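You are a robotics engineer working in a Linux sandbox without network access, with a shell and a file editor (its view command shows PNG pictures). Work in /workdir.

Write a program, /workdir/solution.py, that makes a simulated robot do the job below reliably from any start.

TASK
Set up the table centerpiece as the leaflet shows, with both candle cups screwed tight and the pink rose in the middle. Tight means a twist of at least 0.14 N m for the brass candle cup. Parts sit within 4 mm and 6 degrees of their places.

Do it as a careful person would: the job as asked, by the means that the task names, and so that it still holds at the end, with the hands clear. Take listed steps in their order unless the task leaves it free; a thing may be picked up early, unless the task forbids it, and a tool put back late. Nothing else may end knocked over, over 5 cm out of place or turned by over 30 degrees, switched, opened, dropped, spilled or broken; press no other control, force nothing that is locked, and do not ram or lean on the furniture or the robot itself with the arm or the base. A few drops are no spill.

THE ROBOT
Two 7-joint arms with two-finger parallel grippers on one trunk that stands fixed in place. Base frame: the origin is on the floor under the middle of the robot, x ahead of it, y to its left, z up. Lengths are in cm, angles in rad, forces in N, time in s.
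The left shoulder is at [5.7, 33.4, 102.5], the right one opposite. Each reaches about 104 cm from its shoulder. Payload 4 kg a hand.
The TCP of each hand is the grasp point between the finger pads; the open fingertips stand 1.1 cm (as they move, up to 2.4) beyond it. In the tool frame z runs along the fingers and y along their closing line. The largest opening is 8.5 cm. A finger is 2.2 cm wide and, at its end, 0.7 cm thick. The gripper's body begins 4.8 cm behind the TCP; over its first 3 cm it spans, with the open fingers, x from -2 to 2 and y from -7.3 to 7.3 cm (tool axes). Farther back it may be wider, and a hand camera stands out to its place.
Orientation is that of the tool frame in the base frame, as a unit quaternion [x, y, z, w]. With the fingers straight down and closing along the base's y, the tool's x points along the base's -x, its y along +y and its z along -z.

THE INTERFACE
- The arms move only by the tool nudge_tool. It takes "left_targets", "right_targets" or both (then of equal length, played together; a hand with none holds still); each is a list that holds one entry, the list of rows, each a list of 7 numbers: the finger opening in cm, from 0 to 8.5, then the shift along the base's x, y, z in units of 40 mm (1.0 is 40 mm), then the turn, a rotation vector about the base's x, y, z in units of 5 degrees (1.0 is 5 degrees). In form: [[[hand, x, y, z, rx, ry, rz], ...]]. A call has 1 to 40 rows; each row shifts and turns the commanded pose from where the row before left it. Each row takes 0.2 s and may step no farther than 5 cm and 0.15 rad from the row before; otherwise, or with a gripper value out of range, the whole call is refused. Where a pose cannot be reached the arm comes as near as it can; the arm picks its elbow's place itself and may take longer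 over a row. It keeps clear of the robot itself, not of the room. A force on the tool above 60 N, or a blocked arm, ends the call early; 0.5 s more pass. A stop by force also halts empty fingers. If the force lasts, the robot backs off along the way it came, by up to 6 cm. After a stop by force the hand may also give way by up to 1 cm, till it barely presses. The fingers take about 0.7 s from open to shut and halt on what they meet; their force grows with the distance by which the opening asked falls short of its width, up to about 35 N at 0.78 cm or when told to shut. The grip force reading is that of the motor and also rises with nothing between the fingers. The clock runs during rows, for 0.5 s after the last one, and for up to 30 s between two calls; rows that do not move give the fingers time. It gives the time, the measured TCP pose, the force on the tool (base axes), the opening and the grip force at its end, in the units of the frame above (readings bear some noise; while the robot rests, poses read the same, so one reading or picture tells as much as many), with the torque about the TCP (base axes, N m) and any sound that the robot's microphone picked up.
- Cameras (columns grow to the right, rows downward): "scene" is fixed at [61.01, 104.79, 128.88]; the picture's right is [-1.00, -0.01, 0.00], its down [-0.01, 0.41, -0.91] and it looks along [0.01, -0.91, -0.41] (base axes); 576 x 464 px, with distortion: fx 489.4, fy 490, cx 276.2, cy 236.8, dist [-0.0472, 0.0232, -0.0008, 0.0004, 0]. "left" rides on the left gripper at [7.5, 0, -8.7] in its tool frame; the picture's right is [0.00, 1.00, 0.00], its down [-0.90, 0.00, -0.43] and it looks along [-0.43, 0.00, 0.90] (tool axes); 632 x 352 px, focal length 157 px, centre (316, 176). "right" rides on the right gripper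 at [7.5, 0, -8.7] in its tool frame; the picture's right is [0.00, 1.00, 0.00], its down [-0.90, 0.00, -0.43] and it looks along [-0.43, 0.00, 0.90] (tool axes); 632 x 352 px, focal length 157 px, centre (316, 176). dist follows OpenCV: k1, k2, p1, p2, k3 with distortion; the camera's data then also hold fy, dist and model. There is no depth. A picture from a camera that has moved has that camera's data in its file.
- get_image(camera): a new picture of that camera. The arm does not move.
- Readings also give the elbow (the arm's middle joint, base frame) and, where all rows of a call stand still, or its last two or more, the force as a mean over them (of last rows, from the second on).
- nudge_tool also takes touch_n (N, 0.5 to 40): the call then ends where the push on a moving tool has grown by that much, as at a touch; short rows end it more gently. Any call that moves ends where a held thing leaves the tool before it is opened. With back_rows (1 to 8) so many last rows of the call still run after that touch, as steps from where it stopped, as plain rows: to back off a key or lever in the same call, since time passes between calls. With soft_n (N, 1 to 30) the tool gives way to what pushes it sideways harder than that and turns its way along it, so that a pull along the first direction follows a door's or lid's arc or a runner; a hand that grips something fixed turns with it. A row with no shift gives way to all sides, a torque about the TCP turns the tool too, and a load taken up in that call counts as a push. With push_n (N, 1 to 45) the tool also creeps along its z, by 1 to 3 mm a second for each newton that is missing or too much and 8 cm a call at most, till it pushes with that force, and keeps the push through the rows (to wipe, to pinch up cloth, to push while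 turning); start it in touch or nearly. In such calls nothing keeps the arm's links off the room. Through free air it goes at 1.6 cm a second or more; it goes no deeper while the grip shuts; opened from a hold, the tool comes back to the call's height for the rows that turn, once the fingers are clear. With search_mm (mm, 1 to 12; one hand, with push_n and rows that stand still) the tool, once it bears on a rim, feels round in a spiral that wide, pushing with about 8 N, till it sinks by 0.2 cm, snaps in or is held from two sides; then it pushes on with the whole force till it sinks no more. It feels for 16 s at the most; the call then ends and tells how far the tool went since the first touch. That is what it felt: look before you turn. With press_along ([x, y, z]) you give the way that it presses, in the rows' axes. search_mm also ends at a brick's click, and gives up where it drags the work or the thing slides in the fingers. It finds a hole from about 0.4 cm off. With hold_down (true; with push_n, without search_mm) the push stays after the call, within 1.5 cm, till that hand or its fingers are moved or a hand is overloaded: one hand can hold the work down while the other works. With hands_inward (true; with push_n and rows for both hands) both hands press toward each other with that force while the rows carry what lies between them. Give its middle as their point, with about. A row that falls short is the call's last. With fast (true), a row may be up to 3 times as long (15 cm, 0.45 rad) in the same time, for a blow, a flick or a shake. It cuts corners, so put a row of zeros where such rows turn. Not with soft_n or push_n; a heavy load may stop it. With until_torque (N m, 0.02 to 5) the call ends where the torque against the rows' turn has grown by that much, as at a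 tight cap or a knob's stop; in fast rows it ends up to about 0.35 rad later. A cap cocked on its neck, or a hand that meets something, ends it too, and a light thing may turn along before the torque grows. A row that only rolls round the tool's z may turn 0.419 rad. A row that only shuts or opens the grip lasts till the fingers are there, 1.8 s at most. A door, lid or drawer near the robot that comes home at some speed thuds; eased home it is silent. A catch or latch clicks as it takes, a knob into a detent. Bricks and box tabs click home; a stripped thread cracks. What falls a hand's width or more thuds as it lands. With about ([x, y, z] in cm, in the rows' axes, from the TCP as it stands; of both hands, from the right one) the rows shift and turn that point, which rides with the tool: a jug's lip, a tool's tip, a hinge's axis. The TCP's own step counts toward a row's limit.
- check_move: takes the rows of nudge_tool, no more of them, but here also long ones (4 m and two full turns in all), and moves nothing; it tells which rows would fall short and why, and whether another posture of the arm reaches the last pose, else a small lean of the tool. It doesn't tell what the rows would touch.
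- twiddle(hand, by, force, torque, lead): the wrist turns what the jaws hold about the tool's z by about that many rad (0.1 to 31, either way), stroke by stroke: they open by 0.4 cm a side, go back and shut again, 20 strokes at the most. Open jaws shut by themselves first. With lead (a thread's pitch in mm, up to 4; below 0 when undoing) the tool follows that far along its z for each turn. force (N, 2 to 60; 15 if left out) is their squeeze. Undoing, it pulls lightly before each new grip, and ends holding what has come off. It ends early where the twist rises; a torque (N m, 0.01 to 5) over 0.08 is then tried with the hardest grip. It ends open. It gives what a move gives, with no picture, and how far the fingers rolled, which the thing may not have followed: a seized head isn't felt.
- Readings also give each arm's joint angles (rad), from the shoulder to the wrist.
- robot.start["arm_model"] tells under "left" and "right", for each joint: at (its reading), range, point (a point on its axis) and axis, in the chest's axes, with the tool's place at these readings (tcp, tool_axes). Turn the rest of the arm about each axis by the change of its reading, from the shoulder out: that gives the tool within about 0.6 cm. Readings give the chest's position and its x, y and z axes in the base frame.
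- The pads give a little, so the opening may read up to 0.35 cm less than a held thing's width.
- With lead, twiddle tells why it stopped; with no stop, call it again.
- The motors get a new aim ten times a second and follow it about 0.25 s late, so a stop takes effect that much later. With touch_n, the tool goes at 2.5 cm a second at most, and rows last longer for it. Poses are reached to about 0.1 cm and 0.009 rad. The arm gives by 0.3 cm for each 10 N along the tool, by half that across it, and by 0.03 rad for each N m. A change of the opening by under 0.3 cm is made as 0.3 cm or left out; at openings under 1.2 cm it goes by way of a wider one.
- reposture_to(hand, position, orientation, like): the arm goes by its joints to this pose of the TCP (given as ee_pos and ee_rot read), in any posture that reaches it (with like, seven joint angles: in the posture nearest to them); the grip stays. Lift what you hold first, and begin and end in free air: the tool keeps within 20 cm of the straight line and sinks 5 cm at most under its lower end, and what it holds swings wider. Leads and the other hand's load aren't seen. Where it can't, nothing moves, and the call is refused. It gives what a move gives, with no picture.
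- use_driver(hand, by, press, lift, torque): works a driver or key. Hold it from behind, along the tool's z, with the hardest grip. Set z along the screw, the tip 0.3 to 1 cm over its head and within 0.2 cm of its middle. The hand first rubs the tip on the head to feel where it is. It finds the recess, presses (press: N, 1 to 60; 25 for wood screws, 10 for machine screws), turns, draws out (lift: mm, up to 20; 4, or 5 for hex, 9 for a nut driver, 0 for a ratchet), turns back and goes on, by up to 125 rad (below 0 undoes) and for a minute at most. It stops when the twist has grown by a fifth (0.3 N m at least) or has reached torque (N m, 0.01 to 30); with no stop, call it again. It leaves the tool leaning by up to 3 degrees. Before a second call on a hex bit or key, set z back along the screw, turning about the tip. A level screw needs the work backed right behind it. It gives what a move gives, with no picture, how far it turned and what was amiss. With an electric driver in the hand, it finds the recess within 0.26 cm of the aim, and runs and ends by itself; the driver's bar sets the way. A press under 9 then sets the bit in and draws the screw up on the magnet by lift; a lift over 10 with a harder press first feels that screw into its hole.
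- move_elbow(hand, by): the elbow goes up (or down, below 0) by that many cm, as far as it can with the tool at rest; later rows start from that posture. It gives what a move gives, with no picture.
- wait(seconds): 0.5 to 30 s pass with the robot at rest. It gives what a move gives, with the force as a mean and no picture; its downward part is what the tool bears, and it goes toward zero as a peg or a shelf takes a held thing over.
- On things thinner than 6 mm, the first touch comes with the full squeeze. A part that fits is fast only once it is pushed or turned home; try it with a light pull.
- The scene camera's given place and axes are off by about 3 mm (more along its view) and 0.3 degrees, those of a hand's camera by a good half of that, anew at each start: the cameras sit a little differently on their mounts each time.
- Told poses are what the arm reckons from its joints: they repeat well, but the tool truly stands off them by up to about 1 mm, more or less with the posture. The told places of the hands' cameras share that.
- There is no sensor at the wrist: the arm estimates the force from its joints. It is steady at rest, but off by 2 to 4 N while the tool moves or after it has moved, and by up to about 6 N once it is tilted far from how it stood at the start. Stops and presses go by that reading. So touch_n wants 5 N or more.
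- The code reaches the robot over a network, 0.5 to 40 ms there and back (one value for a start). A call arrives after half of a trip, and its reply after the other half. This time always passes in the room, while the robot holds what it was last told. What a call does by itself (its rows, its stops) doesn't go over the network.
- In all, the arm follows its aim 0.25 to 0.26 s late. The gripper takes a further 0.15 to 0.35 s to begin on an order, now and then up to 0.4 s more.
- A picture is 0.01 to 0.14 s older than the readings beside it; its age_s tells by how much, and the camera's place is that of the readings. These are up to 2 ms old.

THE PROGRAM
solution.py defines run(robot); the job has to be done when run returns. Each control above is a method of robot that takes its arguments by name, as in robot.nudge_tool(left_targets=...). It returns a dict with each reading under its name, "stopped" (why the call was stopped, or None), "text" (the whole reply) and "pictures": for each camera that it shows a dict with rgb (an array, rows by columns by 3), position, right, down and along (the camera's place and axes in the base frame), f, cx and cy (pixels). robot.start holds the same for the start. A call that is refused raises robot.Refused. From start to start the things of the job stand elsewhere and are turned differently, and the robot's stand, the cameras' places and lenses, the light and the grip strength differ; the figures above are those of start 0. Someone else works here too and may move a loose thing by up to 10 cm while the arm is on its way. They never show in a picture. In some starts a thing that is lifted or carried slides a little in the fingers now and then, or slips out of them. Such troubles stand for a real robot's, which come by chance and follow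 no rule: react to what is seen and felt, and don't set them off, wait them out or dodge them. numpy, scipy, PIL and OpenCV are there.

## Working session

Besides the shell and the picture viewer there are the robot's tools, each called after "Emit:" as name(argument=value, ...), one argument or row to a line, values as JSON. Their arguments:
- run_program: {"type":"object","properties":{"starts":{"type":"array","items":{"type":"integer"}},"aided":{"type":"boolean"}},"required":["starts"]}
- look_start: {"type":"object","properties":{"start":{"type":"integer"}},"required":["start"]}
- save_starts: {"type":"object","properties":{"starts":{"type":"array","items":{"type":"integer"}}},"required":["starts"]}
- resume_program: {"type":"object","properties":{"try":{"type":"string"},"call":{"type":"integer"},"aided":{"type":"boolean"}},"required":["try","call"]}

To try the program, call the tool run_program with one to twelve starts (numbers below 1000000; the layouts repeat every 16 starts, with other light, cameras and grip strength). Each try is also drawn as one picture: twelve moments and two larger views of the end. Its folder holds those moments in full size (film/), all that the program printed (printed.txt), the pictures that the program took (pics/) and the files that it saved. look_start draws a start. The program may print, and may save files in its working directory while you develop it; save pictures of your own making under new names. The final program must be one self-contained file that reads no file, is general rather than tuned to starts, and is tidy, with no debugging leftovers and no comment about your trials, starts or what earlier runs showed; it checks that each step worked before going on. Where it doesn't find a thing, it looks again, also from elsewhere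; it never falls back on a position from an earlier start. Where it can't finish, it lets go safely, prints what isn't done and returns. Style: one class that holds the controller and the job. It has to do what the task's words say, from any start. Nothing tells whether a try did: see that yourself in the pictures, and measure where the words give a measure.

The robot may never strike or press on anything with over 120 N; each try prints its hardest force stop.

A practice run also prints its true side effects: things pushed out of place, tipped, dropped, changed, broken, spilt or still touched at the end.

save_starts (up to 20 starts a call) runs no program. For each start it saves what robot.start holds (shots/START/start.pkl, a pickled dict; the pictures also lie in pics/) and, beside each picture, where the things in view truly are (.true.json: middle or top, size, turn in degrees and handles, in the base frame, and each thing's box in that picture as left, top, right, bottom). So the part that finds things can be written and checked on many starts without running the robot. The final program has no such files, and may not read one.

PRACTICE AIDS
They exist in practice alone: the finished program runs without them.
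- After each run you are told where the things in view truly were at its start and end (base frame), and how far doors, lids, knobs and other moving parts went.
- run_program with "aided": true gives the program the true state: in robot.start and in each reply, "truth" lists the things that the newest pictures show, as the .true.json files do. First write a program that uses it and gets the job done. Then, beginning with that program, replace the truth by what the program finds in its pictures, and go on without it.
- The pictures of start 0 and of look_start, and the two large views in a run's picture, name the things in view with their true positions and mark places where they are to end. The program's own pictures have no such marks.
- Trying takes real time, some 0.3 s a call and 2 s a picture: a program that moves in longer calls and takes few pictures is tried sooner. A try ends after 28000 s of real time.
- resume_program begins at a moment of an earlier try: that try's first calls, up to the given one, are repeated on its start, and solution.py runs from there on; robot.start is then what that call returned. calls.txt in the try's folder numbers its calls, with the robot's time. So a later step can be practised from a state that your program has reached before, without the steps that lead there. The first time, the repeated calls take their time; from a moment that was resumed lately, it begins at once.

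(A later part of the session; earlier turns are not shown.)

```bash
cd /workdir; cat src/b_vision.py
```

```text
# ---------------------------------------------------------------- pictures

TABLE = 74.0


def pose_of(state, hand):
    pose = shift(*state[hand + "_ee_pos"])
    pose[:3, :3] = Rotation.from_quat(state[hand + "_ee_rot"]).as_matrix()
    return pose


def balance(rgb, usable):
    """The picture scaled so that the pale grey of the table top reads (1, 1, 1)."""
    pixels = rgb[::3, ::3][usable[::3, ::3]] + 1
    pixels = pixels[pixels[:, 1] >= np.percentile(pixels[:, 1], 40)]
    chroma = np.log(pixels[:, ::2] / pixels[:, 1:2])
    middle = np.zeros(2)
    for radius in (0.25, 0.15, 0.08):
        spread = length(chroma - middle)
        grey = spread <= max(radius, np.percentile(spread, 3))
        middle = np.median(chroma[grey], 0)
    return rgb / np.median(pixels[grey], 0).astype(np.float32)


def make_view(camera, picture, robot_balls, correction):
    """A pinhole picture with its camera's told pose and a mask of what the robot doesn't hide."""
    lens = np.array([[picture["f"], 0, picture["cx"] - 0.5],
                     [0, picture.get("fy", picture["f"]), picture["cy"] - 0.5], [0, 0, 1]])
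    rgb = np.asarray(picture["rgb"], np.float32)
    height, width = rgb.shape[:2]
    if picture.get("dist") is not None:
        maps = cv2.initUndistortRectifyMap(lens, np.asarray(picture["dist"], float), None, lens,
                                           (width, height), cv2.CV_32FC1)
        rgb = cv2.remap(rgb, *maps, cv2.INTER_CUBIC, borderMode=cv2.BORDER_REPLICATE).clip(0, 255)
    told = shift(*picture["position"])
    told[:3, :3] = Rotation.from_matrix(np.stack([picture[k] for k in ("right", "down", "along")], 1)).as_matrix()
    told = told @ correction
    balls = robot_balls[length(robot_balls[:, :3] - told[:3, 3]) > robot_balls[:, 3] + 0.5]
    view = Record(camera=camera, told=told, pose=told, lens=lens, size=(width, height), balls=balls, maps={})
    free = ~behind_robot(view, told[:3, 3] + 90 * unit(pixel_rays(view)))
    view.free = cv2.resize(free.astype(np.uint8), view.size, interpolation=cv2.INTER_NEAREST) > 0
    view.colour = balance(rgb, view.free)
    return view


def pixel_rays(view):
    """The rays of unit depth through every fourth pixel, in base axes."""
    rows, columns = np.mgrid[1.5:view.size[1]:4, 1.5:view.size[0]:4]
    return np.stack([columns, rows, np.ones_like(rows)], -1) @ np.linalg.inv(view.lens).T @ view.pose[:3, :3].T


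def behind_robot(view, points):
    rays, centres = points - view.pose[:3, 3], view.balls[:, :3] - view.pose[:3, 3]
    nearest = unit(rays) @ centres.T
    aside = length(centres) ** 2 - nearest ** 2
    return ((nearest > 0) & (nearest < length(rays)[..., None]) & (aside < (view.balls[:, 3] + 0.1) ** 2)).any(-1)


def project(view, points):
    rays = local(view.pose, points) @ view.lens.T
    return rays[..., :2] / np.maximum(rays[..., 2:], 0.1)


def sample(image, pixels):
    pixels = pixels.astype(np.float32)
    return cv2.remap(image, pixels[..., 0], pixels[..., 1], cv2.INTER_LINEAR, borderMode=cv2.BORDER_REPLICATE)


# Each colour's hue and how far it may be off (degrees), and the least strength at which it counts in full.
COLOURS = {"brass": (-73, 13, 0.7), "glass": (-158, 26, 0.13), "wax": (6, 17, 0.7), "stem": (-115, 40, 0.22),
           "pink": (27, 22, 0.35), "wood": (-47, 30, 0.3)}


def ramp(value, low, high):
    return np.clip((value - low) / (high - low), 0, 1)


def likeness(colour, name):
    """How much balanced pixels look like a named colour, from 0 to 1."""
    if name == "dark":
        return ramp(colour.max(-1), 0.6, 0.15)
    logs = np.log(colour + 0.04)
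    red, blue = logs[..., 0] - logs[..., 1], logs[..., 2] - logs[..., 1]
    if name == "grey":
        return ramp(np.hypot(red, blue), 0.25, 0.1)
    hue, spread, strength = COLOURS[name]
    off = np.abs(wrap(np.arctan2(blue, red) - np.radians(hue))) / np.radians(spread)
    return ramp(off, 1, 0.6) * ramp(np.hypot(red, blue), strength / 2, strength)


def evidence(view, name):
    """A map of where a picture shows a colour, or the fine grey pattern of white petals."""
    if name not in view.maps:
        smooth, square = cv2.GaussianBlur(view.colour, (0, 0), 0.6), np.ones((3, 3))
        if name == "petals":
            spread = cv2.morphologyEx(np.log(smooth[..., 1] + 0.1), cv2.MORPH_GRADIENT, square)
            found = np.maximum(ramp(spread, 0.06, 0.2), ramp(smooth[..., 1], 0.7, 0.5))
            found = np.maximum(found * likeness(smooth, "grey"), likeness(smooth, "pink"))
        else:
            found = likeness(smooth, name)
        if name == "stem":
            # From afar a stem is a thin dark line that has lost most of its green.
            logs, disc = np.log(smooth + 0.04), cv2.getStructuringElement(cv2.MORPH_ELLIPSE, (7, 7))
            darker = cv2.morphologyEx(logs[..., 0], cv2.MORPH_BLACKHAT, disc)
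            greener = cv2.morphologyEx(cv2.blur(logs[..., 0] - logs[..., 1], (2, 2)), cv2.MORPH_BLACKHAT, disc)
            found = np.maximum(found, ramp(darker, 0.12, 0.3) * (0.45 + 0.55 * ramp(greener, 0.012, 0.04)))
        view.maps[name] = found.astype(np.float32)
    return view.maps[name]


# ---------------------------------------------------------------- searching the space over the table

CELL = 0.5
ROOM = np.array([[18.0, -42.0, TABLE + 0.25], [116.0, 68.0, TABLE + 20.0]])


def sight_depth(view, blocks):
    """How far each pixel sees before the robot or one of some blocks is in the way."""
    rays = pixel_rays(view)
    depth = np.full(rays.shape[:2], 500.0)
    for solid in blocks:
        ways, start = rays @ solid.pose[:3, :3] + 1e-9, local(solid.pose, view.pose[:3, 3])
        ends = np.stack([(-solid.half - start) / ways, (solid.half - start) / ways])
        enter, leave = ends.min(0).max(-1), ends.max(0).min(-1)
        depth = np.where((0 < enter) & (enter < leave), np.minimum(depth, enter), depth)
    return cv2.resize(depth, view.size, interpolation=cv2.INTER_NEAREST) * view.free


def vote(views, name, room=ROOM, blocks=()):
    """For each cell of the room, the share of the pictures that see it and show a colour there."""
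    nx, ny, nz = ((room[1] - room[0]) / CELL).astype(int) + 1
    total, count = np.zeros((2, nz, ny, nx), np.float32)
    for view in views:
        found = cv2.dilate(evidence(view, name), np.ones((3, 3))) if name == "stem" else evidence(view, name)
        image = np.dstack([found, sight_depth(view, blocks)]).astype(np.float32)
        matrix = view.lens @ (np.linalg.inv(view.pose) @ shift(*room[0]))[:3] * [CELL, CELL, CELL, 1]
        depths = np.add.outer(np.arange(ny) * matrix[2, 1], np.arange(nx) * matrix[2, 0]).astype(np.float32)
        for k in range(nz):
            plane = np.stack([matrix[:, 0], matrix[:, 1], matrix[:, 2] * k + matrix[:, 3]], 1)
            layer = cv2.warpPerspective(image, plane, (nx, ny), flags=cv2.INTER_NEAREST | cv2.WARP_INVERSE_MAP)
            depth = depths + np.float32(plane[2, 2])
            seen = (depth > 3) & (depth < layer[..., 1])
            total[k] += layer[..., 0] * seen
            count[k] += seen
    return Record(origin=room[0], share=(total / (count + 1.5)).T)


def share_at(votes, points):
    cells = np.moveaxis((points - votes.origin) / CELL, -1, 0)
    return ndimage.map_coordinates(votes.share, cells, order=1, mode="grid-constant")


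def best_places(votes, inside, outside, count):
    """Poses on the table at which the inside points of a template have votes and the outside points none."""
    margin = 60
    share = np.pad(np.moveaxis(votes.share, Z, 0), ((0, 0), (margin, margin), (margin, margin)))
    nx, ny = votes.share.shape[:2]
    yaws = np.radians(np.arange(-90, 270, 3))
    scores = np.zeros((len(yaws), nx, ny), np.float32)
    for score, yaw in zip(scores, yaws):
        for points, sign in ((inside, 1), (outside, -1)):
            cells = np.round((place(turn(Z, yaw), points) + [0, 0, TABLE - votes.origin[Z]]) / CELL).astype(int)
            for i, j, k in cells + [margin, margin, 0]:
                score += share[k, i:i + nx, j:j + ny] * (sign / len(points))
    found = []
    for _ in range(count):
        k, i, j = np.unravel_index(scores.argmax(), scores.shape)
        found.append((shift(*votes.origin[:2] + CELL * np.array([i, j]), TABLE) @ turn(Z, yaws[k]), scores[k, i, j]))
        scores[:, max(i - 30, 0):i + 30, max(j - 30, 0):j + 30] = -1
    return found


def erase(votes, solid, margin):
    reach = length(solid.half) + margin
    low = np.maximum((solid.pose[:3, 3] - reach - votes.origin) / CELL, 0).astype(int)
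    high = np.maximum((solid.pose[:3, 3] + reach - votes.origin) / CELL + 2, 0).astype(int)
    part = votes.share[low[X]:high[X], low[Y]:high[Y], low[Z]:high[Z]]
    centres = votes.origin + CELL * (np.moveaxis(np.indices(part.shape), 0, -1) + low)
    part[distance(solid, centres) < margin] = 0


def best_rod(votes, size, girth, lying):
    """The middle, the direction and the mean share of the straight piece with the most votes."""
    cells = np.argwhere(votes.share > max(0.15, 0.4 * votes.share.max()))
    if not len(cells):
        return None, None, 0.0
    seeds = votes.origin + CELL * cells[np.argsort(-votes.share[tuple(cells.T)])[:3000]]
    seeds = seeds[::len(seeds) // 600 + 1]
    axes = [np.array([0.0, 0.0, 1.0])]
    if lying:
        axes += [aim(*np.radians([azimuth, lean]))[:3, Z] for azimuth in range(0, 180, 6) for lean in range(69, 112, 7)]
    axes = np.array(axes)

    def score(middles, directions):
        steps = np.linspace(-size / 2, size / 2, 11)[:, None]
        points = middles[:, None, None] + directions[None, :, None] * steps
        if girth:
            points = (points[..., ::5, None, :] + ring(girth, 0, 8)).reshape(points.shape[:2] + (-1, 3))
        return share_at(votes, points).mean(-1)

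    scores = score(seeds, axes)
    scores[seeds[:, Z] > TABLE + 6, 1:] = 0
    seed, axis = np.unravel_index(scores.argmax(), scores.shape)
    near = np.array(list(itertools.product((-0.5, -0.25, 0, 0.25, 0.5), repeat=3)))
    middles = (seeds[seed] + near + np.arange(-3, 3.1, 0.5)[:, None, None] * axes[axis]).reshape(-1, 3)
    directions = unit(axes[axis] + 0.12 * near[::3]) if axis else axes[:1]
    scores = score(middles, directions)
    middle, direction = np.unravel_index(scores.argmax(), scores.shape)
    return middles[middle], directions[direction], scores.max()


# ---------------------------------------------------------------- the things and their shapes


def ring(radius, height, count=20):
    angles = np.arange(count) * 2 * np.pi / count
    return np.stack([radius * np.cos(angles), radius * np.sin(angles), np.full(count, height)], -1)


def lathe(*profile):
    return np.concatenate([ring(radius, height) for radius, height in profile])


def grid(xs, ys, zs):
    return np.array(list(itertools.product(xs, ys, zs)), float)


BOARD = 3.6
BOARDS = {"base": (19.0, 4.25), "rack": (14.0, 3.5)}
HOLES, STUDS = (-7.0, 0.0, 7.0), (-15.5, 15.5)
LEAFLET_SHEET = shift(0, -9.6, 0) @ turn(X, np.radians(-27))

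# Convex pieces whose outlines show in a picture, each with its colour.
OUTLINES = {
    "base": [("wood", grid((-19, 19), (-4.25, 4.25), (0, BOARD)))]
    + [("dark", ring(1.2, BOARD) + [x, 0, 0]) for x in HOLES],
    "rack": [("wood", grid((-14, 14), (-3.5, 3.5), (0, BOARD)))],
    "cup": [("brass", lathe((2.5, 1.15), (2.5, 1.3))), ("brass", lathe((1.485, 1.3), (1.485, 3.65))),
            ("dark", ring(1.1, 3.65))],
    "tube": [("glass", lathe((1.1, 0), (1.1, 8.8)))],
    "candle": [("wax", lathe((1.05, 0), (0.98, 6), (0.88, 10), (0.75, 13.3), (0.1, 15)))],
    "rose": [("stem", lathe((0.275, 0), (0.275, 14.4))),
             ("petals", lathe((0.7, 14.6), (1.6, 15.1), (2.0, 15.9), (2.05, 16.7), (1.3, 17.6)))],
}

# For each kind of part: how many there are, its colour, the stretch of its axis that shows that colour,
# and the drums (radius, from, to) that cover it.
PARTS = {
    "cup": Record(count=2, colour="brass", shows=(1.0, 3.0), drums=((1.5, 0, 3.7), (2.5, 1.1, 1.35))),
    "tube": Record(count=3, colour="glass", shows=(0.5, 8.5), drums=((1.1, 0, 8.8),)),
    "candle": Record(count=2, colour="wax", shows=(2.5, 14.5), drums=((1.05, 0, 15.3),)),
    "rose": Record(count=3, colour="stem", shows=(1.0, 14.5), drums=((0.3, 0, 14.6), (2.1, 14.6, 17.6))),
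}
ROSE_HEAD = 16.1


def solids_of(thing):
    if thing.kind in PARTS:
        return [drum(thing.pose, *size) for size in PARTS[thing.kind].drums]
    if thing.kind == "leaflet":
        return [block(thing.pose @ LEAFLET_SHEET @ shift(0, 0.2, 15), (21.8, 1.0, 15.5)),
                block(thing.pose @ shift(0, 6, 10), (21.8, 4.5, 10)), block(thing.pose @ shift(z=1), (21.8, 9.6, 1))]
    return [block(thing.pose @ shift(z=BOARD / 2), (*BOARDS[thing.kind], BOARD / 2))]


def find_furnishings(views):
    """The base, the two racks and the leaflet, roughly, each with a score."""
    votes, found = vote(views, "wood"), []
    for kind, count in (("base", 1), ("rack", 2)):
        long, wide = BOARDS[kind]
        inside = grid(np.linspace(0.8 - long, long - 0.8, 8), (0.8 - wide, wide - 0.8), [BOARD - 0.3])
        outside = np.concatenate([grid(np.linspace(-long, long, 6), (-wide - 1.2, wide + 1.2), [BOARD + 0.3]),
                                  grid((-long - 1.2, long + 1.2), (-2, 0, 2), [BOARD + 0.3])])
        for pose, score in best_places(votes, inside, outside, count):
            found.append(Record(kind=kind, pose=pose, score=score))
            erase(votes, solids_of(found[-1])[0], 0.5)
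    # The drawings of the wooden base on the leaflet, each from one end to the other, across and up the sheet.
    drawings = [((-19, 19.9), (-11.3, 18.8)), ((-9.3, 19.1), (-1.3, 18)), ((0.6, 19.1), (8.5, 18)),
                ((-8.5, 5.7), (3.3, 4)), ((6.3, 8), (18.8, 8)), ((6.3, 5.8), (18.8, 5.8))]
    printed = np.concatenate([np.linspace((a[0], 0, a[1]), (b[0], 0, b[1]), 4) for a, b in drawings])
    blank = np.concatenate([printed[:12] - [0, 0, 2.8], printed[12:16] - [0, 0, 2.6], printed[16:20] + [0, 0, 2.5]])
    pose, score = best_places(votes, place(LEAFLET_SHEET, printed), place(LEAFLET_SHEET, blank), 1)[0]
    return found + [Record(kind="leaflet", pose=pose, score=score)]


def seen_share(views, name, points):
    """The mean evidence for a colour at some points, over the pictures that show them."""
    total, count = 0.0, 0
    for view in views:
        pixels = project(view, points)
        shown = in_picture(view, pixels) & ~behind_robot(view, points)
        total += sample(evidence(view, name), pixels[None])[0] @ shown
        count += shown.sum()
    return total / (count + 1)


def in_picture(view, pixels, margin=2):
    return ((pixels > margin) & (pixels < np.array(view.size) - 1 - margin)).all(-1)


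def head_points(pose):
    return place(pose, np.concatenate([ring(1.3, ROSE_HEAD + 0.5, 8), ring(0.9, ROSE_HEAD - 0.5, 6)]))


def find_parts(views, kind, count, solids, room=ROOM):
    """The likeliest places of parts of one kind outside the given solids, roughly, each with a score."""
    part, found = PARTS[kind], []
    votes = vote(views, part.colour, room, [solid for solid in solids if len(solid.half) == 3])
    for solid in solids:
        erase(votes, solid, 0.3)
    for _ in range(count):
        middle, axis, score = best_rod(votes, np.ptp(part.shows), 1.5 * (kind == "cup"), kind != "cup")
        if middle is None:
            break
        poses = [along(middle - way * np.mean(part.shows), way) for way in (axis, -axis)]
        if kind == "rose":
            poses.sort(key=lambda pose: -seen_share(views, "petals", head_points(pose)) - 0.1 * np.tanh(10 * pose[Z, Z]))
        found.append(Record(kind=kind, pose=poses[0], score=score))
        erase(votes, drum(poses[0], part.drums[0][0], -2.5, part.drums[-1][2] + 1), 2.1)
    return found


# ---------------------------------------------------------------- fitting outlines to edges


def contour(view, thing):
    """Points on a thing's outline in a picture, with their outward normals and their pieces' colours."""
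    hulls = []
    for colour, corners in OUTLINES[thing.kind]:
        corners = place(thing.pose, corners)
        facing = colour != "dark" or unit(view.pose[:3, 3] - corners[0]) @ thing.pose[:3, Z] > 0.6
        if facing and local(view.pose, corners)[:, Z].min() > 1.5:
            corners = corners[cv2.convexHull(project(view, corners).astype(np.float32), returnPoints=False)[:, 0]]
            corners = np.concatenate([corners, corners[:1]])
            pixels = project(view, corners)
            sides = np.diff(pixels, axis=0)
            hulls.append((colour, corners, pixels, unit(sides[:, ::-1] * [1, -1])))
    for colour, corners, pixels, normals in hulls:
        run = np.concatenate([[0], np.cumsum(length(np.diff(corners, axis=0)))])
        count = int(np.clip(length(np.diff(pixels, axis=0)).sum() / 2, 8, 120))
        spots = (np.arange(count) + 0.5) * run[-1] / count
        points = np.stack([np.interp(spots, run, column) for column in corners.T], -1)
        outer = np.ones(count, bool)
        for other_colour, _, other_pixels, other_normals in hulls:
            if other_colour == colour and other_pixels is not pixels:
                outer &= ((project(view, points)[:, None] - other_pixels[:-1]) * other_normals).sum(-1).max(-1) > 0.7
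        yield colour, points[outer], normals[np.searchsorted(run, spots) - 1][outer]


def edges(view, thing, solids, reach):
    """For each visible outline point: the point, its normal, the pixels from it to the edge, and a weight."""
    found = [np.zeros((0, 7))]
    for colour, points, normals in contour(view, thing):
        pixels = project(view, points)
        shown = in_picture(view, pixels, 4) & ~behind_robot(view, points)
        sight = points[:, None] + unit(view.pose[:3, 3] - points)[:, None] * np.geomspace(0.5, 16, 12)[:, None]
        for solid in solids:
            if length(solid.pose[:3, 3] - thing.pose[:3, 3]) < length(solid.half) + 30:
                shown &= distance(solid, sight).min(-1) > 0
        if not shown.any():
            continue
        points, normals, pixels = points[shown], normals[shown], pixels[shown]
        steps = np.arange(-reach - 3, reach + 3.1, 0.5)
        line = pixels[:, None] + normals[:, None] * steps[:, None]
        colours, like = sample(view.colour, line), sample(evidence(view, colour), line)
        change = length(colours[:, 7:-5] - colours[:, 5:-7])
        gate = np.maximum(like[:, 2:-10], like[:, 4:-8]) - np.minimum(like[:, 9:-3], like[:, 12:])
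        if colour == "stem":
            change *= colours[:, 7:-5, 0] > colours[:, 5:-7, 0]
        steps = steps[6:-6]
        peak = (change * ramp(gate, 0.1, 0.6) / (1 + (steps / reach) ** 2)).argmax(-1)[:, None]
        top = np.take_along_axis(change, peak, 1)
        around = np.maximum(change - 0.5 * top, 0) * (np.abs(steps - steps[peak]) < 1.6) + 1e-9 * (steps == steps[peak])
        weights = ramp(np.take_along_axis(gate, peak, 1), 0.1, 0.5) * ramp(top, 0.02, 0.08)
        found.append(np.column_stack([points, normals, around @ steps / around.sum(-1), weights]))
    return np.concatenate(found)


def nudged(pose, change):
    return pose @ shift(*change[:3]) @ spin(change[3:])


def refine(things, views, solids, slacks, reaches=(5, 3, 2, 2), mounts=None):
    """Moves things till their outlines lie on the pictures' edges, and notes how much of each outline does.

    A slack is (frame, six spreads): how far that thing may shift along and turn about that frame's axes.
    With mounts (camera: six spreads) the cameras' places are corrected too, and the corrections returned.
    """
    cameras = list(mounts or {})
    spreads = np.concatenate([spread for _, spread in slacks] + [mounts[camera] for camera in cameras])
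    changes = np.zeros((len(things) + len(cameras), 6))
    holds = [np.linalg.inv(frame) @ thing.pose for thing, (frame, _) in zip(things, slacks)]
    for reach in reaches:
        normal, pull = np.diag(1 / spreads ** 2), -changes.ravel() / spreads ** 2
        for i, thing in enumerate(things):
            others = [solid for owner, solid in solids if owner is not thing]
            thing.matched = thing.shown = 0.0
            for view in views:
                found = edges(view, thing, others, reach)
                points, offsets = found[:, :3], found[:, 5]
                rays = local(view.pose, points)
                across = found[:, 3:5] * np.diag(view.lens)[:2] / rays[:, 2:]
                slope = np.column_stack([across, -(across * rays[:, :2]).sum(-1) / rays[:, Z]]) @ view.pose[:3, :3].T
                movers = [(i, nudged(slacks[i][0], changes[i]), 1)]
                if view.camera in cameras:
                    movers.append((len(things) + cameras.index(view.camera), view.pose, -1))
                rates = np.zeros((len(points), len(changes), 6))
                for k, frame, sign in movers:
                    rates[:, k] = sign * np.hstack([slope @ frame[:3, :3],
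                                                    np.cross(points - frame[:3, 3], slope) @ frame[:3, :3]])
                rates = rates.reshape(len(points), changes.size)
                weights = 0.5 * found[:, 6] / (1 + (offsets / (0.4 * reach)) ** 2) ** 2
                normal += rates.T @ (weights[:, None] * rates)
                pull += rates.T @ (weights * offsets)
                thing.matched += found[:, 6] @ (np.abs(offsets) < 1.2)
                thing.shown += len(points)
        changes += np.linalg.solve(normal, pull).reshape(-1, 6)
        doubts = np.sqrt(np.diag(np.linalg.inv(normal))).reshape(-1, 6)
        for thing, (frame, _), hold, change, doubt in zip(things, slacks, holds, changes, doubts):
            thing.pose, thing.doubt = nudged(frame, change) @ hold, doubt
            thing.support = thing.matched / max(thing.shown, 1)
        corrections = {camera: nudged(np.eye(4), change) for camera, change in zip(cameras, changes[len(things):])}
        for view in views:
            if view.camera in corrections:
                view.pose = view.told @ corrections[view.camera]
    return corrections
```

```bash
cd /workdir; head -c 29000 src/c_job.py
```

```text
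# ---------------------------------------------------------------- ways to hold and to mount the parts

# For each kind, in the leaflet's order: its places along the base, the heights over the table of its foot when
# it is home and when it first meets its seat, the opening that clears it, and the openings read while it is held.
STEPS = {
    "cup": Record(places=STUDS, home=BOARD, entry=4.5, opening=4.8, widths=(2.5, 3.4)),
    "tube": Record(places=HOLES, home=1.2, entry=BOARD, opening=4.0, widths=(1.7, 2.5)),
    "candle": Record(places=STUDS, home=5.0, entry=7.3, opening=3.8, widths=(1.1, 2.4)),
    "rose": Record(places=HOLES, home=1.7, entry=10.0, opening=3.0, widths=(0.12, 0.9)),
}
THREAD_DEPTH, THREAD_PITCH = 0.4, 0.135
TIGHT = 0.2


def grasps(kind):
    """Ways to hold a part: the tool's pose in the part's frame, a cost, and the arc of a screwing stroke.

    The pads meet the part's axis at a height, with the fingertips a bite beyond it and the tool at a lean to it.
    """
    if kind == "cup":
        strokes = ((0, 180, 0), (0, 90, 1), (15, 120, 0.5), (15, 60, 1.5), (28, 75, 1.2), (28, 45, 2.2),
                   (40, 50, 2.5), (48, 40, 3.5))
        ways = [(1.6 + 0.9 * np.cos(np.radians(lean)) + 1.1 * np.sin(np.radians(lean)), lean, 0.9, cost, arc)
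                for lean, arc, cost in strokes]
    elif kind == "tube":
        ways = [(6.8, 15, 1.2, 0, 0), (6.8, 30, 1.2, 0.3, 0), (6.8, 45, 1.2, 0.6, 0), (6.8, 62, 1.2, 0.6, 0),
                (7.0, 76, 1.2, 1, 0), (7.0, 76, 0.55, 3, 0), (7.3, 88, 0.75, 2, 0)]
    elif kind == "candle":
        ways = [(11, 28, 1.2, 1, 0), (9.5, 45, 1.2, 0.3, 0), (8.5, 60, 1.2, 0, 0), (8.5, 74, 1.2, 0.2, 0),
                (10.5, 82, 0.9, 1.2, 0), (8, 87, 0.6, 2.5, 0)]
    else:
        ways = [(height, lean, bite, a + b + c, 0)
                for height, a in ((12, 0), (12.8, 0.8), (10.5, 0.8), (8.5, 4), (6.8, 6))
                for lean, b in ((72, 0.6), (84, 0), (94, 0.5), (102, 1.5)) for bite, c in ((0.9, 0), (0.5, 1.5))]
    tip = fingertip(np.mean(STEPS[kind].widths))
    return [Record(tool=shift(z=height) @ aim(0, np.radians(lean)) @ turn(Z, roll) @ shift(z=bite - tip),
                   cost=cost + (0.7 if roll else 0), arc=np.radians(arc))
            for height, lean, bite, cost, arc in ways for roll in ((0, np.pi) if lean else (0,))]


def part_balls(kind):
    """Balls that cover a part, in its own frame."""
    balls = []
    for radius, low, high in PARTS[kind].drums:
        if high - low < radius:
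            balls += [(*point, 0.3) for point in ring(radius - 0.3, (low + high) / 2, 20)]
        else:
            inset = min(radius, (high - low) / 2)
            count = int((high - low - 2 * inset) / max(radius, 0.6)) + 2
            balls += [(0, 0, z, radius) for z in np.linspace(low + inset, high - inset, count)]
    return np.array(balls)


def look_pose(x, y, azimuth, lean, height=31.0):
    return shift(x, y, TABLE + height) @ aim(np.radians(azimuth), np.radians(lean))


REST = {"left": look_pose(42, 50, 5, 15, 33), "right": look_pose(42, -30, 15, 12, 33)}
SURVEY = {"right": ((46, -20, 17, 28), (60, -22, 10, 22), (58, -4, 20, 25), (44, -2, -25, 20), (42, -24, 30, 14)),
          "left": ((50, 38, 0, 28), (43, 20, -45, 18), (58, 26, -45, 28), (68, 8, -20, 22), (80, 22, -15, 28),
                   (88, 38, 0, 35), (78, 48, -20, 35), (64, 48, -45, 32))}
# The robot's own mast and shoulder plate, and the side of the room that the elbows keep out of.
KEEP_OUT = [block(shift(-5, 0, 100), (12, 12, 100)), block(shift(0, 0, 60), (17, 48, 16)),
            block(shift(50, -98, 100), (100, 50, 100))]
MOUNT_SPREADS = {"left": np.repeat([0.2, 0.003], 3), "right": np.repeat([0.2, 0.003], 3),
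                 "scene": np.array([0.3, 0.3, 0.6, 0.006, 0.006, 0.006])}
AZIMUTHS = np.radians(np.arange(0, 360, 12))


class Centerpiece:
    """Finds the parts, plans and drives both arms, and mounts one part after the other.

    A step that goes wrong raises RuntimeError; the table is then looked over again and the work goes on.
    """

    def __init__(self, robot):
        self.robot, self.state = robot, robot.start
        self.opening = {hand: min(self.state[hand + "_width"], 8.5) for hand in HANDS}
        self.corrections = {camera: np.eye(4) for camera in MOUNT_SPREADS}
        self.furnishings, self.loose, self.mounted = [], [], {}
        self.held = None
        self.surveys = 0

    # ------------------------------------------------------------ readings and plain moves

    def tcp(self, hand):
        return pose_of(self.state, hand)

    def joints(self, hand):
        return np.array(self.state[hand + "_joint angles"])

    def holds(self, hand):
        return self.held is not None and self.held.hand == hand

    def call(self, control, **arguments):
        """Runs one of the robot's controls and checks that a held part is still held."""
        self.state = getattr(self.robot, control)(**arguments)
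        if self.held:
            hand, part = self.held.hand, self.held.part
            part.pose = self.tcp(hand) @ self.held.hold
            if self.state[hand + "_width"] < STEPS[part.kind].widths[0]:
                self.held = None
                raise RuntimeError(f"the {part.kind} slipped out of the fingers")

    def move(self, hand, keys, stride=3.0, sweep=0.11, **guards):
        """Goes through key poses in straight lines; tells whether one of the guards ended the move."""
        path = through([self.tcp(hand)] + list(keys), stride, sweep)
        steps, vectors = difference(path[:-1], path[1:])
        rows = np.column_stack([np.full(len(steps), self.opening[hand]), steps / 4, np.degrees(vectors) / 5])
        for batch in np.array_split(rows, (len(rows) + 39) // 40):
            self.call("nudge_tool", **{hand + "_targets": [batch.tolist()]}, **guards)
            if self.state["stopped"]:
                if guards:
                    return True
                raise RuntimeError(f"the {hand} arm was stopped: {self.state['stopped']}")
        if length(self.tcp(hand)[:3, 3] - path[-1, :3, 3]) > 1:
            raise RuntimeError(f"the {hand} arm fell short")
        return False

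    def settle(self, hand, pose):
        """Goes to a nearby pose as exactly as the arm can."""
        for _ in range(3):
            self.move(hand, [pose], stride=1.5, sweep=0.06)
            step, vector = difference(self.tcp(hand), pose)
            if length(step) < 0.05 and length(vector) < 0.005:
                break

    def grip(self, hand, opening):
        self.opening[hand] = float(opening)
        self.call("nudge_tool", **{hand + "_targets": [[[float(opening), 0, 0, 0, 0, 0, 0]] * 2]})

    # ------------------------------------------------------------ what is where

    @property
    def base(self):
        return self.furnishings[0]

    def place_of(self, kind, spot):
        return self.base.pose @ shift(spot, 0, STEPS[kind].home)

    def standing(self):
        """All things but the one in a hand."""
        return self.furnishings + self.loose + list(self.mounted.values())

    def occluders(self):
        return [(thing, solid) for thing in self.standing() for solid in solids_of(thing)]

    def obstacles(self, ignore=()):
        solids = [solid for thing, solid in self.occluders() if not any(thing is other for other in ignore)]
        return KEEP_OUT + (solids or [block(shift(70, 15, TABLE), (40, 60, 22))])

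    def tool_balls(self, hand):
        """Balls that cover a hand as it is now, with what it holds."""
        balls = hand_balls(self.state[hand + "_width"])
        if self.holds(hand):
            balls = np.concatenate([balls, carried(self.held.hold, part_balls(self.held.part.kind))])
        return balls

    # ------------------------------------------------------------ planning

    @staticmethod
    def strain(hand, track, path, solids):
        """How awkward joint tracks are; infinite where one falls short, nears a limit or brushes a solid."""
        frames, links = forward(hand, track), None
        links = link_balls(frames)
        room = joint_room(track).min(-1)
        gap = np.minimum(clearance(links, solids), (links[..., Z] - links[..., 3]).min(-1) - TABLE).min(-1)
        jump = np.abs(np.diff(track, axis=-2)).max((-1, -2))
        sound = ((length(frames[7][..., :3, 3] - path[..., :3, 3]).max(-1) < 0.2) & (gap > 1) & (jump < 0.45)
                 & (room > np.minimum(0.13, joint_room(track[..., 0, :]) - 0.02)))
        cost = (3 * ramp(room, 0.5, 0.13) + ramp(gap, 6, 1) + 2 * ramp(jump, 0.2, 0.45)
                + 0.25 * np.abs(track[..., [2, 4]]).max(-2).sum(-1))
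        return np.where(sound, cost, np.inf)

    def routes(self, hand, keys, groups, opening, solids, costs=0.0, margin=0.25, keep=4):
        """The cheapest route of each group, out of candidates given as stacks of key poses."""
        keys = np.stack(np.broadcast_arrays(*keys))
        balls = hand_balls(opening)
        costs = np.broadcast_to(costs, groups.shape)
        reach = length(wrist_offset(hand, keys))
        chosen = np.flatnonzero((reach.max(0) < REACH) & (reach.min(0) > 28) & np.isfinite(costs))
        for key in keys:
            cover = carried(key[chosen], balls)
            clear = (cover[..., Z] - cover[..., 3]).min(-1) > TABLE + 0.2
            clear[clear] = clearance(cover[clear], solids) > margin
            chosen = chosen[clear]
        if not len(chosen):
            return {}
        gap = clearance(carried(through(keys[:, chosen], 2.5, 0.25), balls), solids).min(-1)
        offset, work = wrist_offset(hand, keys[0, chosen]), keys[0, chosen]
        facing = (unit(offset[:, :2]) * (work[:, :2, X] + work[:, :2, Z])).sum(-1)
        costs = costs[chosen] + 4 * ramp(gap, margin + 1.5, margin) ** 2 + 0.4 * (1 - facing) + ramp(
            reach.max(0)[chosen], REACH - 3, REACH)
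        order = [i for i in np.argsort(costs) if gap[i] > margin]
        order = [i for group in np.unique(groups) for i in [i for i in order if groups[chosen[i]] == group][:keep]]
        if not order:
            return {}
        chosen, costs = chosen[order], costs[order]
        paths = through(keys[:, chosen], 2.5, 0.12)
        postures = np.stack([inverse(hand, paths[:, 0], swivel, flip)
                             for swivel in (-0.5, 0, 0.5, 1.0) for flip in (1, -1)], 1)
        which, how = np.nonzero(joint_room(postures) > 0.2)
        if not len(which):
            return {}
        tracks = follow(hand, postures[which, how], paths[which])
        totals = costs[which] + self.strain(hand, tracks, paths[which], solids)
        best = {}
        for k in np.argsort(totals):
            i = chosen[which[k]]
            if np.isfinite(totals[k]) and groups[i] not in best:
                best[groups[i]] = Record(hand=hand, index=i, cost=totals[k], keys=keys[:, i], path=paths[which[k]],
                                         track=tracks[k], opening=opening)
        return best

    @staticmethod
    def resting(hand):
        return Record(hand=hand, path=REST[hand][None],
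                      track=follow(hand, inverse(hand, REST[hand], 0.0, 1), REST[hand][None]))

    def around(self, hand, ignore=()):
        """The obstacles for one arm while the other rests."""
        return self.obstacles(ignore) + arm_solids(OTHER[hand], self.resting(OTHER[hand]).track[0])

    def pick_routes(self, hand, part, ways, ignore=()):
        """For each way to hold a part, the best route: look, look closer, grasp, lift."""
        others = [solid for thing in self.loose + self.furnishings[3:] for solid in solids_of(thing)
                  if not any(thing is other for other in (part, *ignore))]
        rise = shift(z=np.arange(0.4, 9, 0.4)) @ part.pose
        if clearance(carried(rise, part_balls(part.kind)), others).min() < -0.3:
            return {}
        turns = turn(Z, AZIMUTHS)
        grasp = (part.pose @ turns @ np.array([way.tool for way in ways])[:, None]).reshape(-1, 4, 4)
        near = grasp @ shift(z=-6)
        groups = np.repeat(np.arange(len(ways)), len(turns))
        solids, opening = self.around(hand, ignore), STEPS[part.kind].opening
        cover = carried(grasp, hand_balls(opening))
        crowded = clearance(cover, solids_of(part)) < 0.15
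        solids = self.around(hand, (part, *ignore))
        return self.routes(hand, [shift(z=7) @ near, near, grasp, shift(z=9) @ grasp], groups, opening, solids,
                           np.where(crowded, np.inf, 0))

    def set_routes(self, hand, kind, ways, target, spot, ignore=()):
        """For each way to hold a part, the best route to a place: above, home, (stroke,) back, up."""
        step = STEPS[kind]
        rise = 4.0 if spot is None else step.entry - step.home + 2.5
        others = [solid for thing in self.loose for solid in solids_of(thing)
                  if not any(thing is other for other in ignore)]
        if clearance(carried(shift(z=np.arange(0, rise + 4)) @ target, part_balls(kind)), others).min() < 0.4:
            return {}
        turns = turn(Z, AZIMUTHS)
        tools = np.array([way.tool for way in ways])[:, None]
        home = (target @ turns @ tools).reshape(-1, 4, 4)
        above = shift(z=rise + 4) @ home
        if spot is not None:
            home = shift(z=np.repeat([self.short_of_home(kind, way.tool) for way in ways], len(turns))) @ home
        keys = [above, home]
        if kind == "cup" and spot is not None:
            arcs = np.array([way.arc for way in ways])[:, None]
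            keys += [(target @ turn(Z, AZIMUTHS - share * arcs) @ tools).reshape(-1, 4, 4) for share in (0.5, 1, 0.5, 0)]
        back = home @ shift(z=-6)
        routes = self.routes(hand, keys + [back, shift(z=5) @ back], np.repeat(np.arange(len(ways)), len(turns)),
                             step.opening, self.around(hand, ignore))
        for group, route in routes.items():
            route.spot, route.target, route.arc = spot, target, ways[group].arc
        return routes

    @staticmethod
    def short_of_home(kind, tool):
        """How far a rose that is held low on its stem has to slide by itself, as the fingers stay over the tube."""
        pads = place(tool, np.array([[0, 0, 1.5]]))[0, Z]
        return max(10.2 - pads, 0) if kind == "rose" else 0.0

    def open_spots(self, part):
        spots = [spot for spot in STEPS[part.kind].places if (part.kind, spot) not in self.mounted]
        return [spot for spot in spots if part.kind != "rose" or part.pink == (spot == 0)]

    def plans(self, parts, targets, ignore=()):
        """The best grasp and routes for each part, hand and target; a target is a pose and its spot on the base."""
        kind, found = parts[0].kind, []
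        ways = grasps(kind)
        for hand in HANDS:
            picks = [self.pick_routes(hand, part, ways, ignore) for part in parts]
            usable = sorted({group for routes in picks for group in routes})
            for target, spot in targets if usable else ():
                leaving = parts if len(parts) == 1 else []
                sets = self.set_routes(hand, kind, [ways[i] for i in usable], target, spot, (*ignore, *leaving))
                for part, routes in zip(parts, picks):
                    options = [(routes[i].cost + sets[k].cost + ways[i].cost, i, k) for k, i in enumerate(usable)
                               if i in routes and k in sets and (spot is None or spot in self.open_spots(part))]
                    if options:
                        cost, i, k = min(options)
                        found.append(Record(part=part, cost=cost, way=ways[i], pick=routes[i], set=sets[k]))
        return sorted(found, key=lambda plan: plan.cost)

    def free_places(self, part):
        """Poses in which a part could wait on a bare patch of the table, the roomiest first."""
        points = place(self.base.pose, grid(np.arange(-24, 46, 3), np.arange(-18, 19, 2), [0]))
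        poses = shift(*points.T)
        if part.kind in ("rose", "candle"):
            lean, radius = (83.5, 0.3) if part.kind == "rose" else (91, 1.05)
            lying = turn(Z, np.radians(np.arange(0, 360, 15))) @ shift(-9, 0, radius) @ turn(Y, np.radians(lean))
            poses = (poses[:, None] @ self.base.pose @ shift(*-self.base.pose[:3, 3] @ self.base.pose[:3, :3])
                     @ lying).reshape(-1, 4, 4)
        balls = carried(poses, part_balls(part.kind)[::-3])
        room = np.minimum(clearance(balls, self.obstacles([part])), 7)
        bare = share_at(self.bare, np.concatenate([balls[..., :2], np.full_like(balls[..., :1], TABLE)], -1)).min(-1)
        middles = balls[..., :2].mean(-2)
        costs = np.where((bare > 0.6) & (room > 1.8), length(middles - [55, 10]) / 15 - room, np.inf)
        found = []
        while len(found) < 10 and np.isfinite(costs.min()):
            k = costs.argmin()
            found.append((poses[k], None))
            costs[(length(middles - middles[k]) < 7) & (poses[:, :3, Z] @ poses[k, :3, Z] > 0.7)] = np.inf
        return found

    def choose(self, kind):
        """The next part to move and how: to its place on the base, or else out of the way or into better reach."""
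        parts = [part for part in self.loose if part.kind == kind and self.open_spots(part)]
        if not parts:
            raise RuntimeError(f"no {kind} is in sight")
        spots = sorted({spot for part in parts for spot in self.open_spots(part)})
        targets = [(self.place_of(kind, spot), spot) for spot in spots]
        plans = self.plans(parts, targets)
        if plans:
            # The part whose best plan is the most awkward goes first, while there is the most room.
            best = [next(plan for plan in plans if plan.part is part) for part in parts
                    if any(plan.part is part for plan in plans)]
            part = max(best, key=lambda plan: plan.cost).part
            return min((plan for plan in plans if plan.part is part),
                       key=lambda plan: plan.cost - 0.05 * plan.set.target[X, 3])
        ends = np.array([part.pose[:3, 3] for part in parts] + [target[:3, 3] for target, _ in targets])

        def remoteness(thing):
            return min(distance(solid, ends).min() for solid in solids_of(thing))

        others = sorted((thing for thing in self.loose if thing.kind != kind), key=remoteness)[:3]
        for thing in itertools.chain((other for other in others if self.plans(parts, targets, [other])), parts, others):
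            plans = self.plans([thing], self.free_places(thing))
            if plans:
                return plans[0]
        raise RuntimeError(f"no {kind} can be brought to its place")

    # ------------------------------------------------------------ travelling

    def passable(self, hand, path, balls, solids, margin):
        """Whether the tool keeps a margin along a path, or at least gains room from both of its ends on."""
        cover = carried(path, balls)
        gaps = np.minimum(clearance(cover, solids), (cover[..., Z] - cover[..., 3]).min(-1) - TABLE)
        run = np.concatenate([[0], np.cumsum(length(np.diff(path[:, :3, 3], axis=0)))])
        needed = np.minimum(gaps[0] + 0.1 * (run - 4).clip(0), gaps[-1] + 0.1 * (run[-1] - run - 4).clip(0)) - 0.2
        return (gaps > np.minimum(needed, margin)).all()

    def travel(self, route, detour=True):
        """Brings a hand to the start of a route, in a posture from which it can follow that route."""
        hand = route.hand
        here, goal, joints = self.tcp(hand), route.path[0], self.joints(hand)
        solids = self.obstacles() + arm_solids(OTHER[hand], self.joints(OTHER[hand]))
        balls = self.tool_balls(hand)
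        onward = np.concatenate([route.path[:1], route.path])
        planned = self.strain(hand, np.concatenate([route.track[:1], route.track]), onward, solids)
        lowest = max(here[Z, 3], goal[Z, 3])
        for level in lowest + np.array([0, 4, 8, 13, 19, 26]):
            keys = [raised(hand, here, level), raised(hand, goal, level), goal]
            path = through([here] + keys)
            if self.passable(hand, path, balls, solids, 2.5):
                track = follow(hand, joints, path)
                if (np.isfinite(self.strain(hand, track, path, solids))
                        and self.strain(hand, follow(hand, track[-1], onward), onward, solids) < planned + 0.6):
                    self.move(hand, keys)
                    return
        for level in max(lowest, TABLE + 28) + np.array([0, 5, 10, 16]):
            up, down = through([here, raised(hand, here, level)]), through([goal, raised(hand, goal, level)])
            rise, descent = follow(hand, joints, up), follow(hand, route.track[0], down)
            swing = np.linspace(rise[-1], descent[-1], 40)
            path = forward(hand, swing)[7]
            tips = path[:, :3, 3]
            line = unit(tips[-1] - tips[0])
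            strays = length(tips - tips[0] - np.outer(((tips - tips[0]) @ line).clip(0, length(tips[-1] - tips[0])), line))
            if (strays.max() < 18 and tips[:, Z].min() > level - 4.5
                    and self.passable(hand, np.concatenate([up, path, down[::-1]]), balls, solids, 3.0)
                    and all(np.isfinite(self.strain(hand, *leg, solids))
                            for leg in ((rise, up), (swing, path), (descent, down)))):
                self.move(hand, [up[-1]])
                try:
                    self.call("reposture_to", hand=hand, position=down[-1, :3, 3].tolist(), like=descent[-1].tolist(),
                              orientation=Rotation.from_matrix(down[-1, :3, :3]).as_quat().tolist())
                except self.robot.Refused:
                    here, joints = self.tcp(hand), self.joints(hand)
                    continue
                if self.state["stopped"]:
                    raise RuntimeError(f"the {hand} arm was stopped: {self.state['stopped']}")
                self.move(hand, [goal])
                return
        if not detour:
            raise RuntimeError(f"the {hand} arm has no clear way")
        # By way of an easy posture high over the middle of the arm's range.
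        easy = look_pose(52, 20 * SIDE[hand], 0, 25, 42)
        self.travel(Record(hand=hand, path=easy[None], track=follow(hand, inverse(hand, easy, 0.0, 1), easy[None])), False)
        self.travel(route, False)

    def rest(self, hand):
        if length(self.tcp(hand)[:3, 3] - REST[hand][:3, 3]) > 1:
            route = self.resting(hand)
            if self.holds(hand):
                route.path = shift(z=6) @ route.path
                route.track = follow(hand, route.track[0], route.path)
            self.travel(route)

    # ------------------------------------------------------------ looking

    def view(self, camera):
        picture = self.robot.get_image(camera=camera)["pictures"][camera]
        balls = [arm_balls(hand, self.joints(hand), hand_balls(self.state[hand + "_width"])) for hand in HANDS]
        return make_view(camera, picture, np.concatenate(balls), self.corrections[camera])

    def tour(self):
        """Pictures of the whole table from both hands; each later tour stands a little elsewhere and lower."""
        views = []
        aside = (0, 0) if not self.surveys else 4 * np.array([np.cos(2.4 * self.surveys), np.sin(2.4 * self.surveys)])
        for hand in ("right", "left"):
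            self.rest(OTHER[hand])
            for x, y, azimuth, lean in SURVEY[hand]:
                heights = np.array([25, 28, 31, 36, 42] if self.surveys else [31, 31])
                poses = np.array([look_pose(x + aside[0], y + aside[1], azimuth, lean, height) for height in heights])
                solids = self.around(hand)
                gaps = clearance(carried(poses, self.tool_balls(hand)), solids)
                routes = self.routes(hand, [poses, poses], np.zeros(len(poses), int), 8.5, solids,
                                     np.where(gaps > 3, heights / 10, np.inf))
                if routes:
                    self.travel(routes[0])
                    self.call("wait", seconds=0.5)
                    views.append(self.view(hand))
        self.rest("left")
        self.surveys += 1
        return views + [self.view("scene")]

    @staticmethod
    def slack(thing, spread=1.0):
        """How far a thing at rest may be off: boards and upright parts only slide, others may also tilt."""
        if thing.kind not in PARTS:
            return thing.pose, np.array([spread, spread, 0.02, 1e-4, 1e-4, spread / 15])
        middle = thing.pose @ shift(z=np.mean(PARTS[thing.kind].shows))
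        if abs(thing.pose[Z, Z]) < 0.995:
            return middle, spread * np.array([1, 1, 1, 0.1, 0.1, 1e-4])
        tilt = 0.02 if thing.kind == "rose" else 0.003
        return middle, np.array([spread, spread, 0.03, tilt, tilt, 1e-4])

    def stand(self, part):
        """Gives an upright part the height of what it stands on."""
        if part.pose[Z, Z] > 0.995:
            ground = np.append(part.pose[:2, 3], TABLE + 1)
            sunk = [distance(solids_of(board)[0], ground) < 0 for board in self.furnishings[:3]]
            floor = {"rose": 0.6, "cup": BOARD}.get(part.kind, 1.2)
            if not (sunk[0] and part.kind != "cup"):
                part.pose[Z, 3] = TABLE + floor * any(sunk)
        elif part.pose[Z, Z] < -0.995:
            part.pose[Z, 3] = TABLE + PARTS[part.kind].drums[-1][2]

    def survey(self):
        """Looks the table over and finds the furnishings, the mounted parts and the loose ones anew."""
        views = self.tour()
        found = find_furnishings(views)
        if min(thing.score for thing in found) < 0.25:
            raise RuntimeError("the base, a rack or the leaflet is not in sight")
        if self.furnishings and found[0].pose[:3, X] @ self.base.pose[:3, X] < 0:
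            found[0].pose = found[0].pose @ turn(Z, np.pi)
        self.furnishings, self.loose = found, []
        boards = found[:3]
        spreads = {camera: spread / (3 if self.surveys > 1 else 1) for camera, spread in MOUNT_SPREADS.items()}
        refine(boards, views, [pair for pair in self.occluders() if pair[0].kind not in PARTS],
               [self.slack(board, 2) for board in boards], (6, 4, 3, 2, 2), spreads)
        for (kind, spot), part in self.mounted.items():
            part.pose = self.place_of(kind, spot)
        for key in [key for key, part in self.mounted.items() if not self.sits(part, views)]:
            del self.mounted[key]
        for kind, step in STEPS.items():
            wanted = len(step.places) - sum(part.kind == kind for part in self.mounted.values())
            wanted -= self.held is not None and self.held.part.kind == kind
            self.loose += self.find(kind, wanted, views) if wanted else []
        corrections = refine(boards + self.loose, views, self.occluders(),
                             [self.slack(thing) for thing in boards + self.loose], (3, 2, 2), spreads)
        if self.surveys == 1:
            self.corrections = corrections
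        floor = np.array([[*ROOM[0, :2], TABLE], [*ROOM[1, :2], TABLE + CELL]])
        self.bare = vote(views, "grey", floor, [solids_of(board)[0] for board in boards])
        self.bare.share = ndimage.minimum_filter(ndimage.median_filter(self.bare.share, (5, 5, 1)), (9, 9, 1))
        count = len(self.loose) + len(self.mounted) + (self.held is not None)
        return count == sum(len(step.places) for step in STEPS.values())

    def find(self, kind, wanted, views):
        solids = [solid for thing, solid in self.occluders() if thing.kind not in PARTS or thing.kind == kind]
        found = []
        for part in find_parts(views, kind, wanted + 1, solids):
            self.stand(part)
            refine([part], views, self.occluders(), [self.slack(part)], (4, 3, 2, 2))
            middle = place(part.pose, np.array([[0, 0, np.mean(PARTS[kind].shows)]]))
            twin = any(distance(solids_of(other)[0], middle)[0] < 0.7 for other in found)
            if part.score > 0.3 and part.support > 0.35 and part.score + part.support > 0.9 and not twin:
                part.pink = kind == "rose" and seen_share(views, "pink", head_points(part.pose)) > 0.25
                found.append(part)
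        return sorted(found, key=lambda part: -part.score)[:wanted]

    def sits(self, part, views):
        """Whether the pictures show a mounted part in its place."""
        home, part.pose = part.pose, part.pose.copy()
        refine([part], views, self.occluders(), [(home, np.array([0.1, 0.1, 0.5, 0.07, 0.07, 1e-4]))], (6, 4, 3, 2, 2))
        seen, part.pose = np.linalg.inv(home) @ part.pose, home
        return part.support > 0.25 and length(seen[:3, 3]) < 0.6 and seen[Z, Z] > np.cos(np.radians(7))

    def sight(self, part, views):
        """Corrects a loose part's pose from close pictures."""
        before = part.pose
        refine([part], views, self.occluders(), [self.slack(part, 0.3)], (6, 4, 3, 2))
        if part.support < 0.35:
    
```

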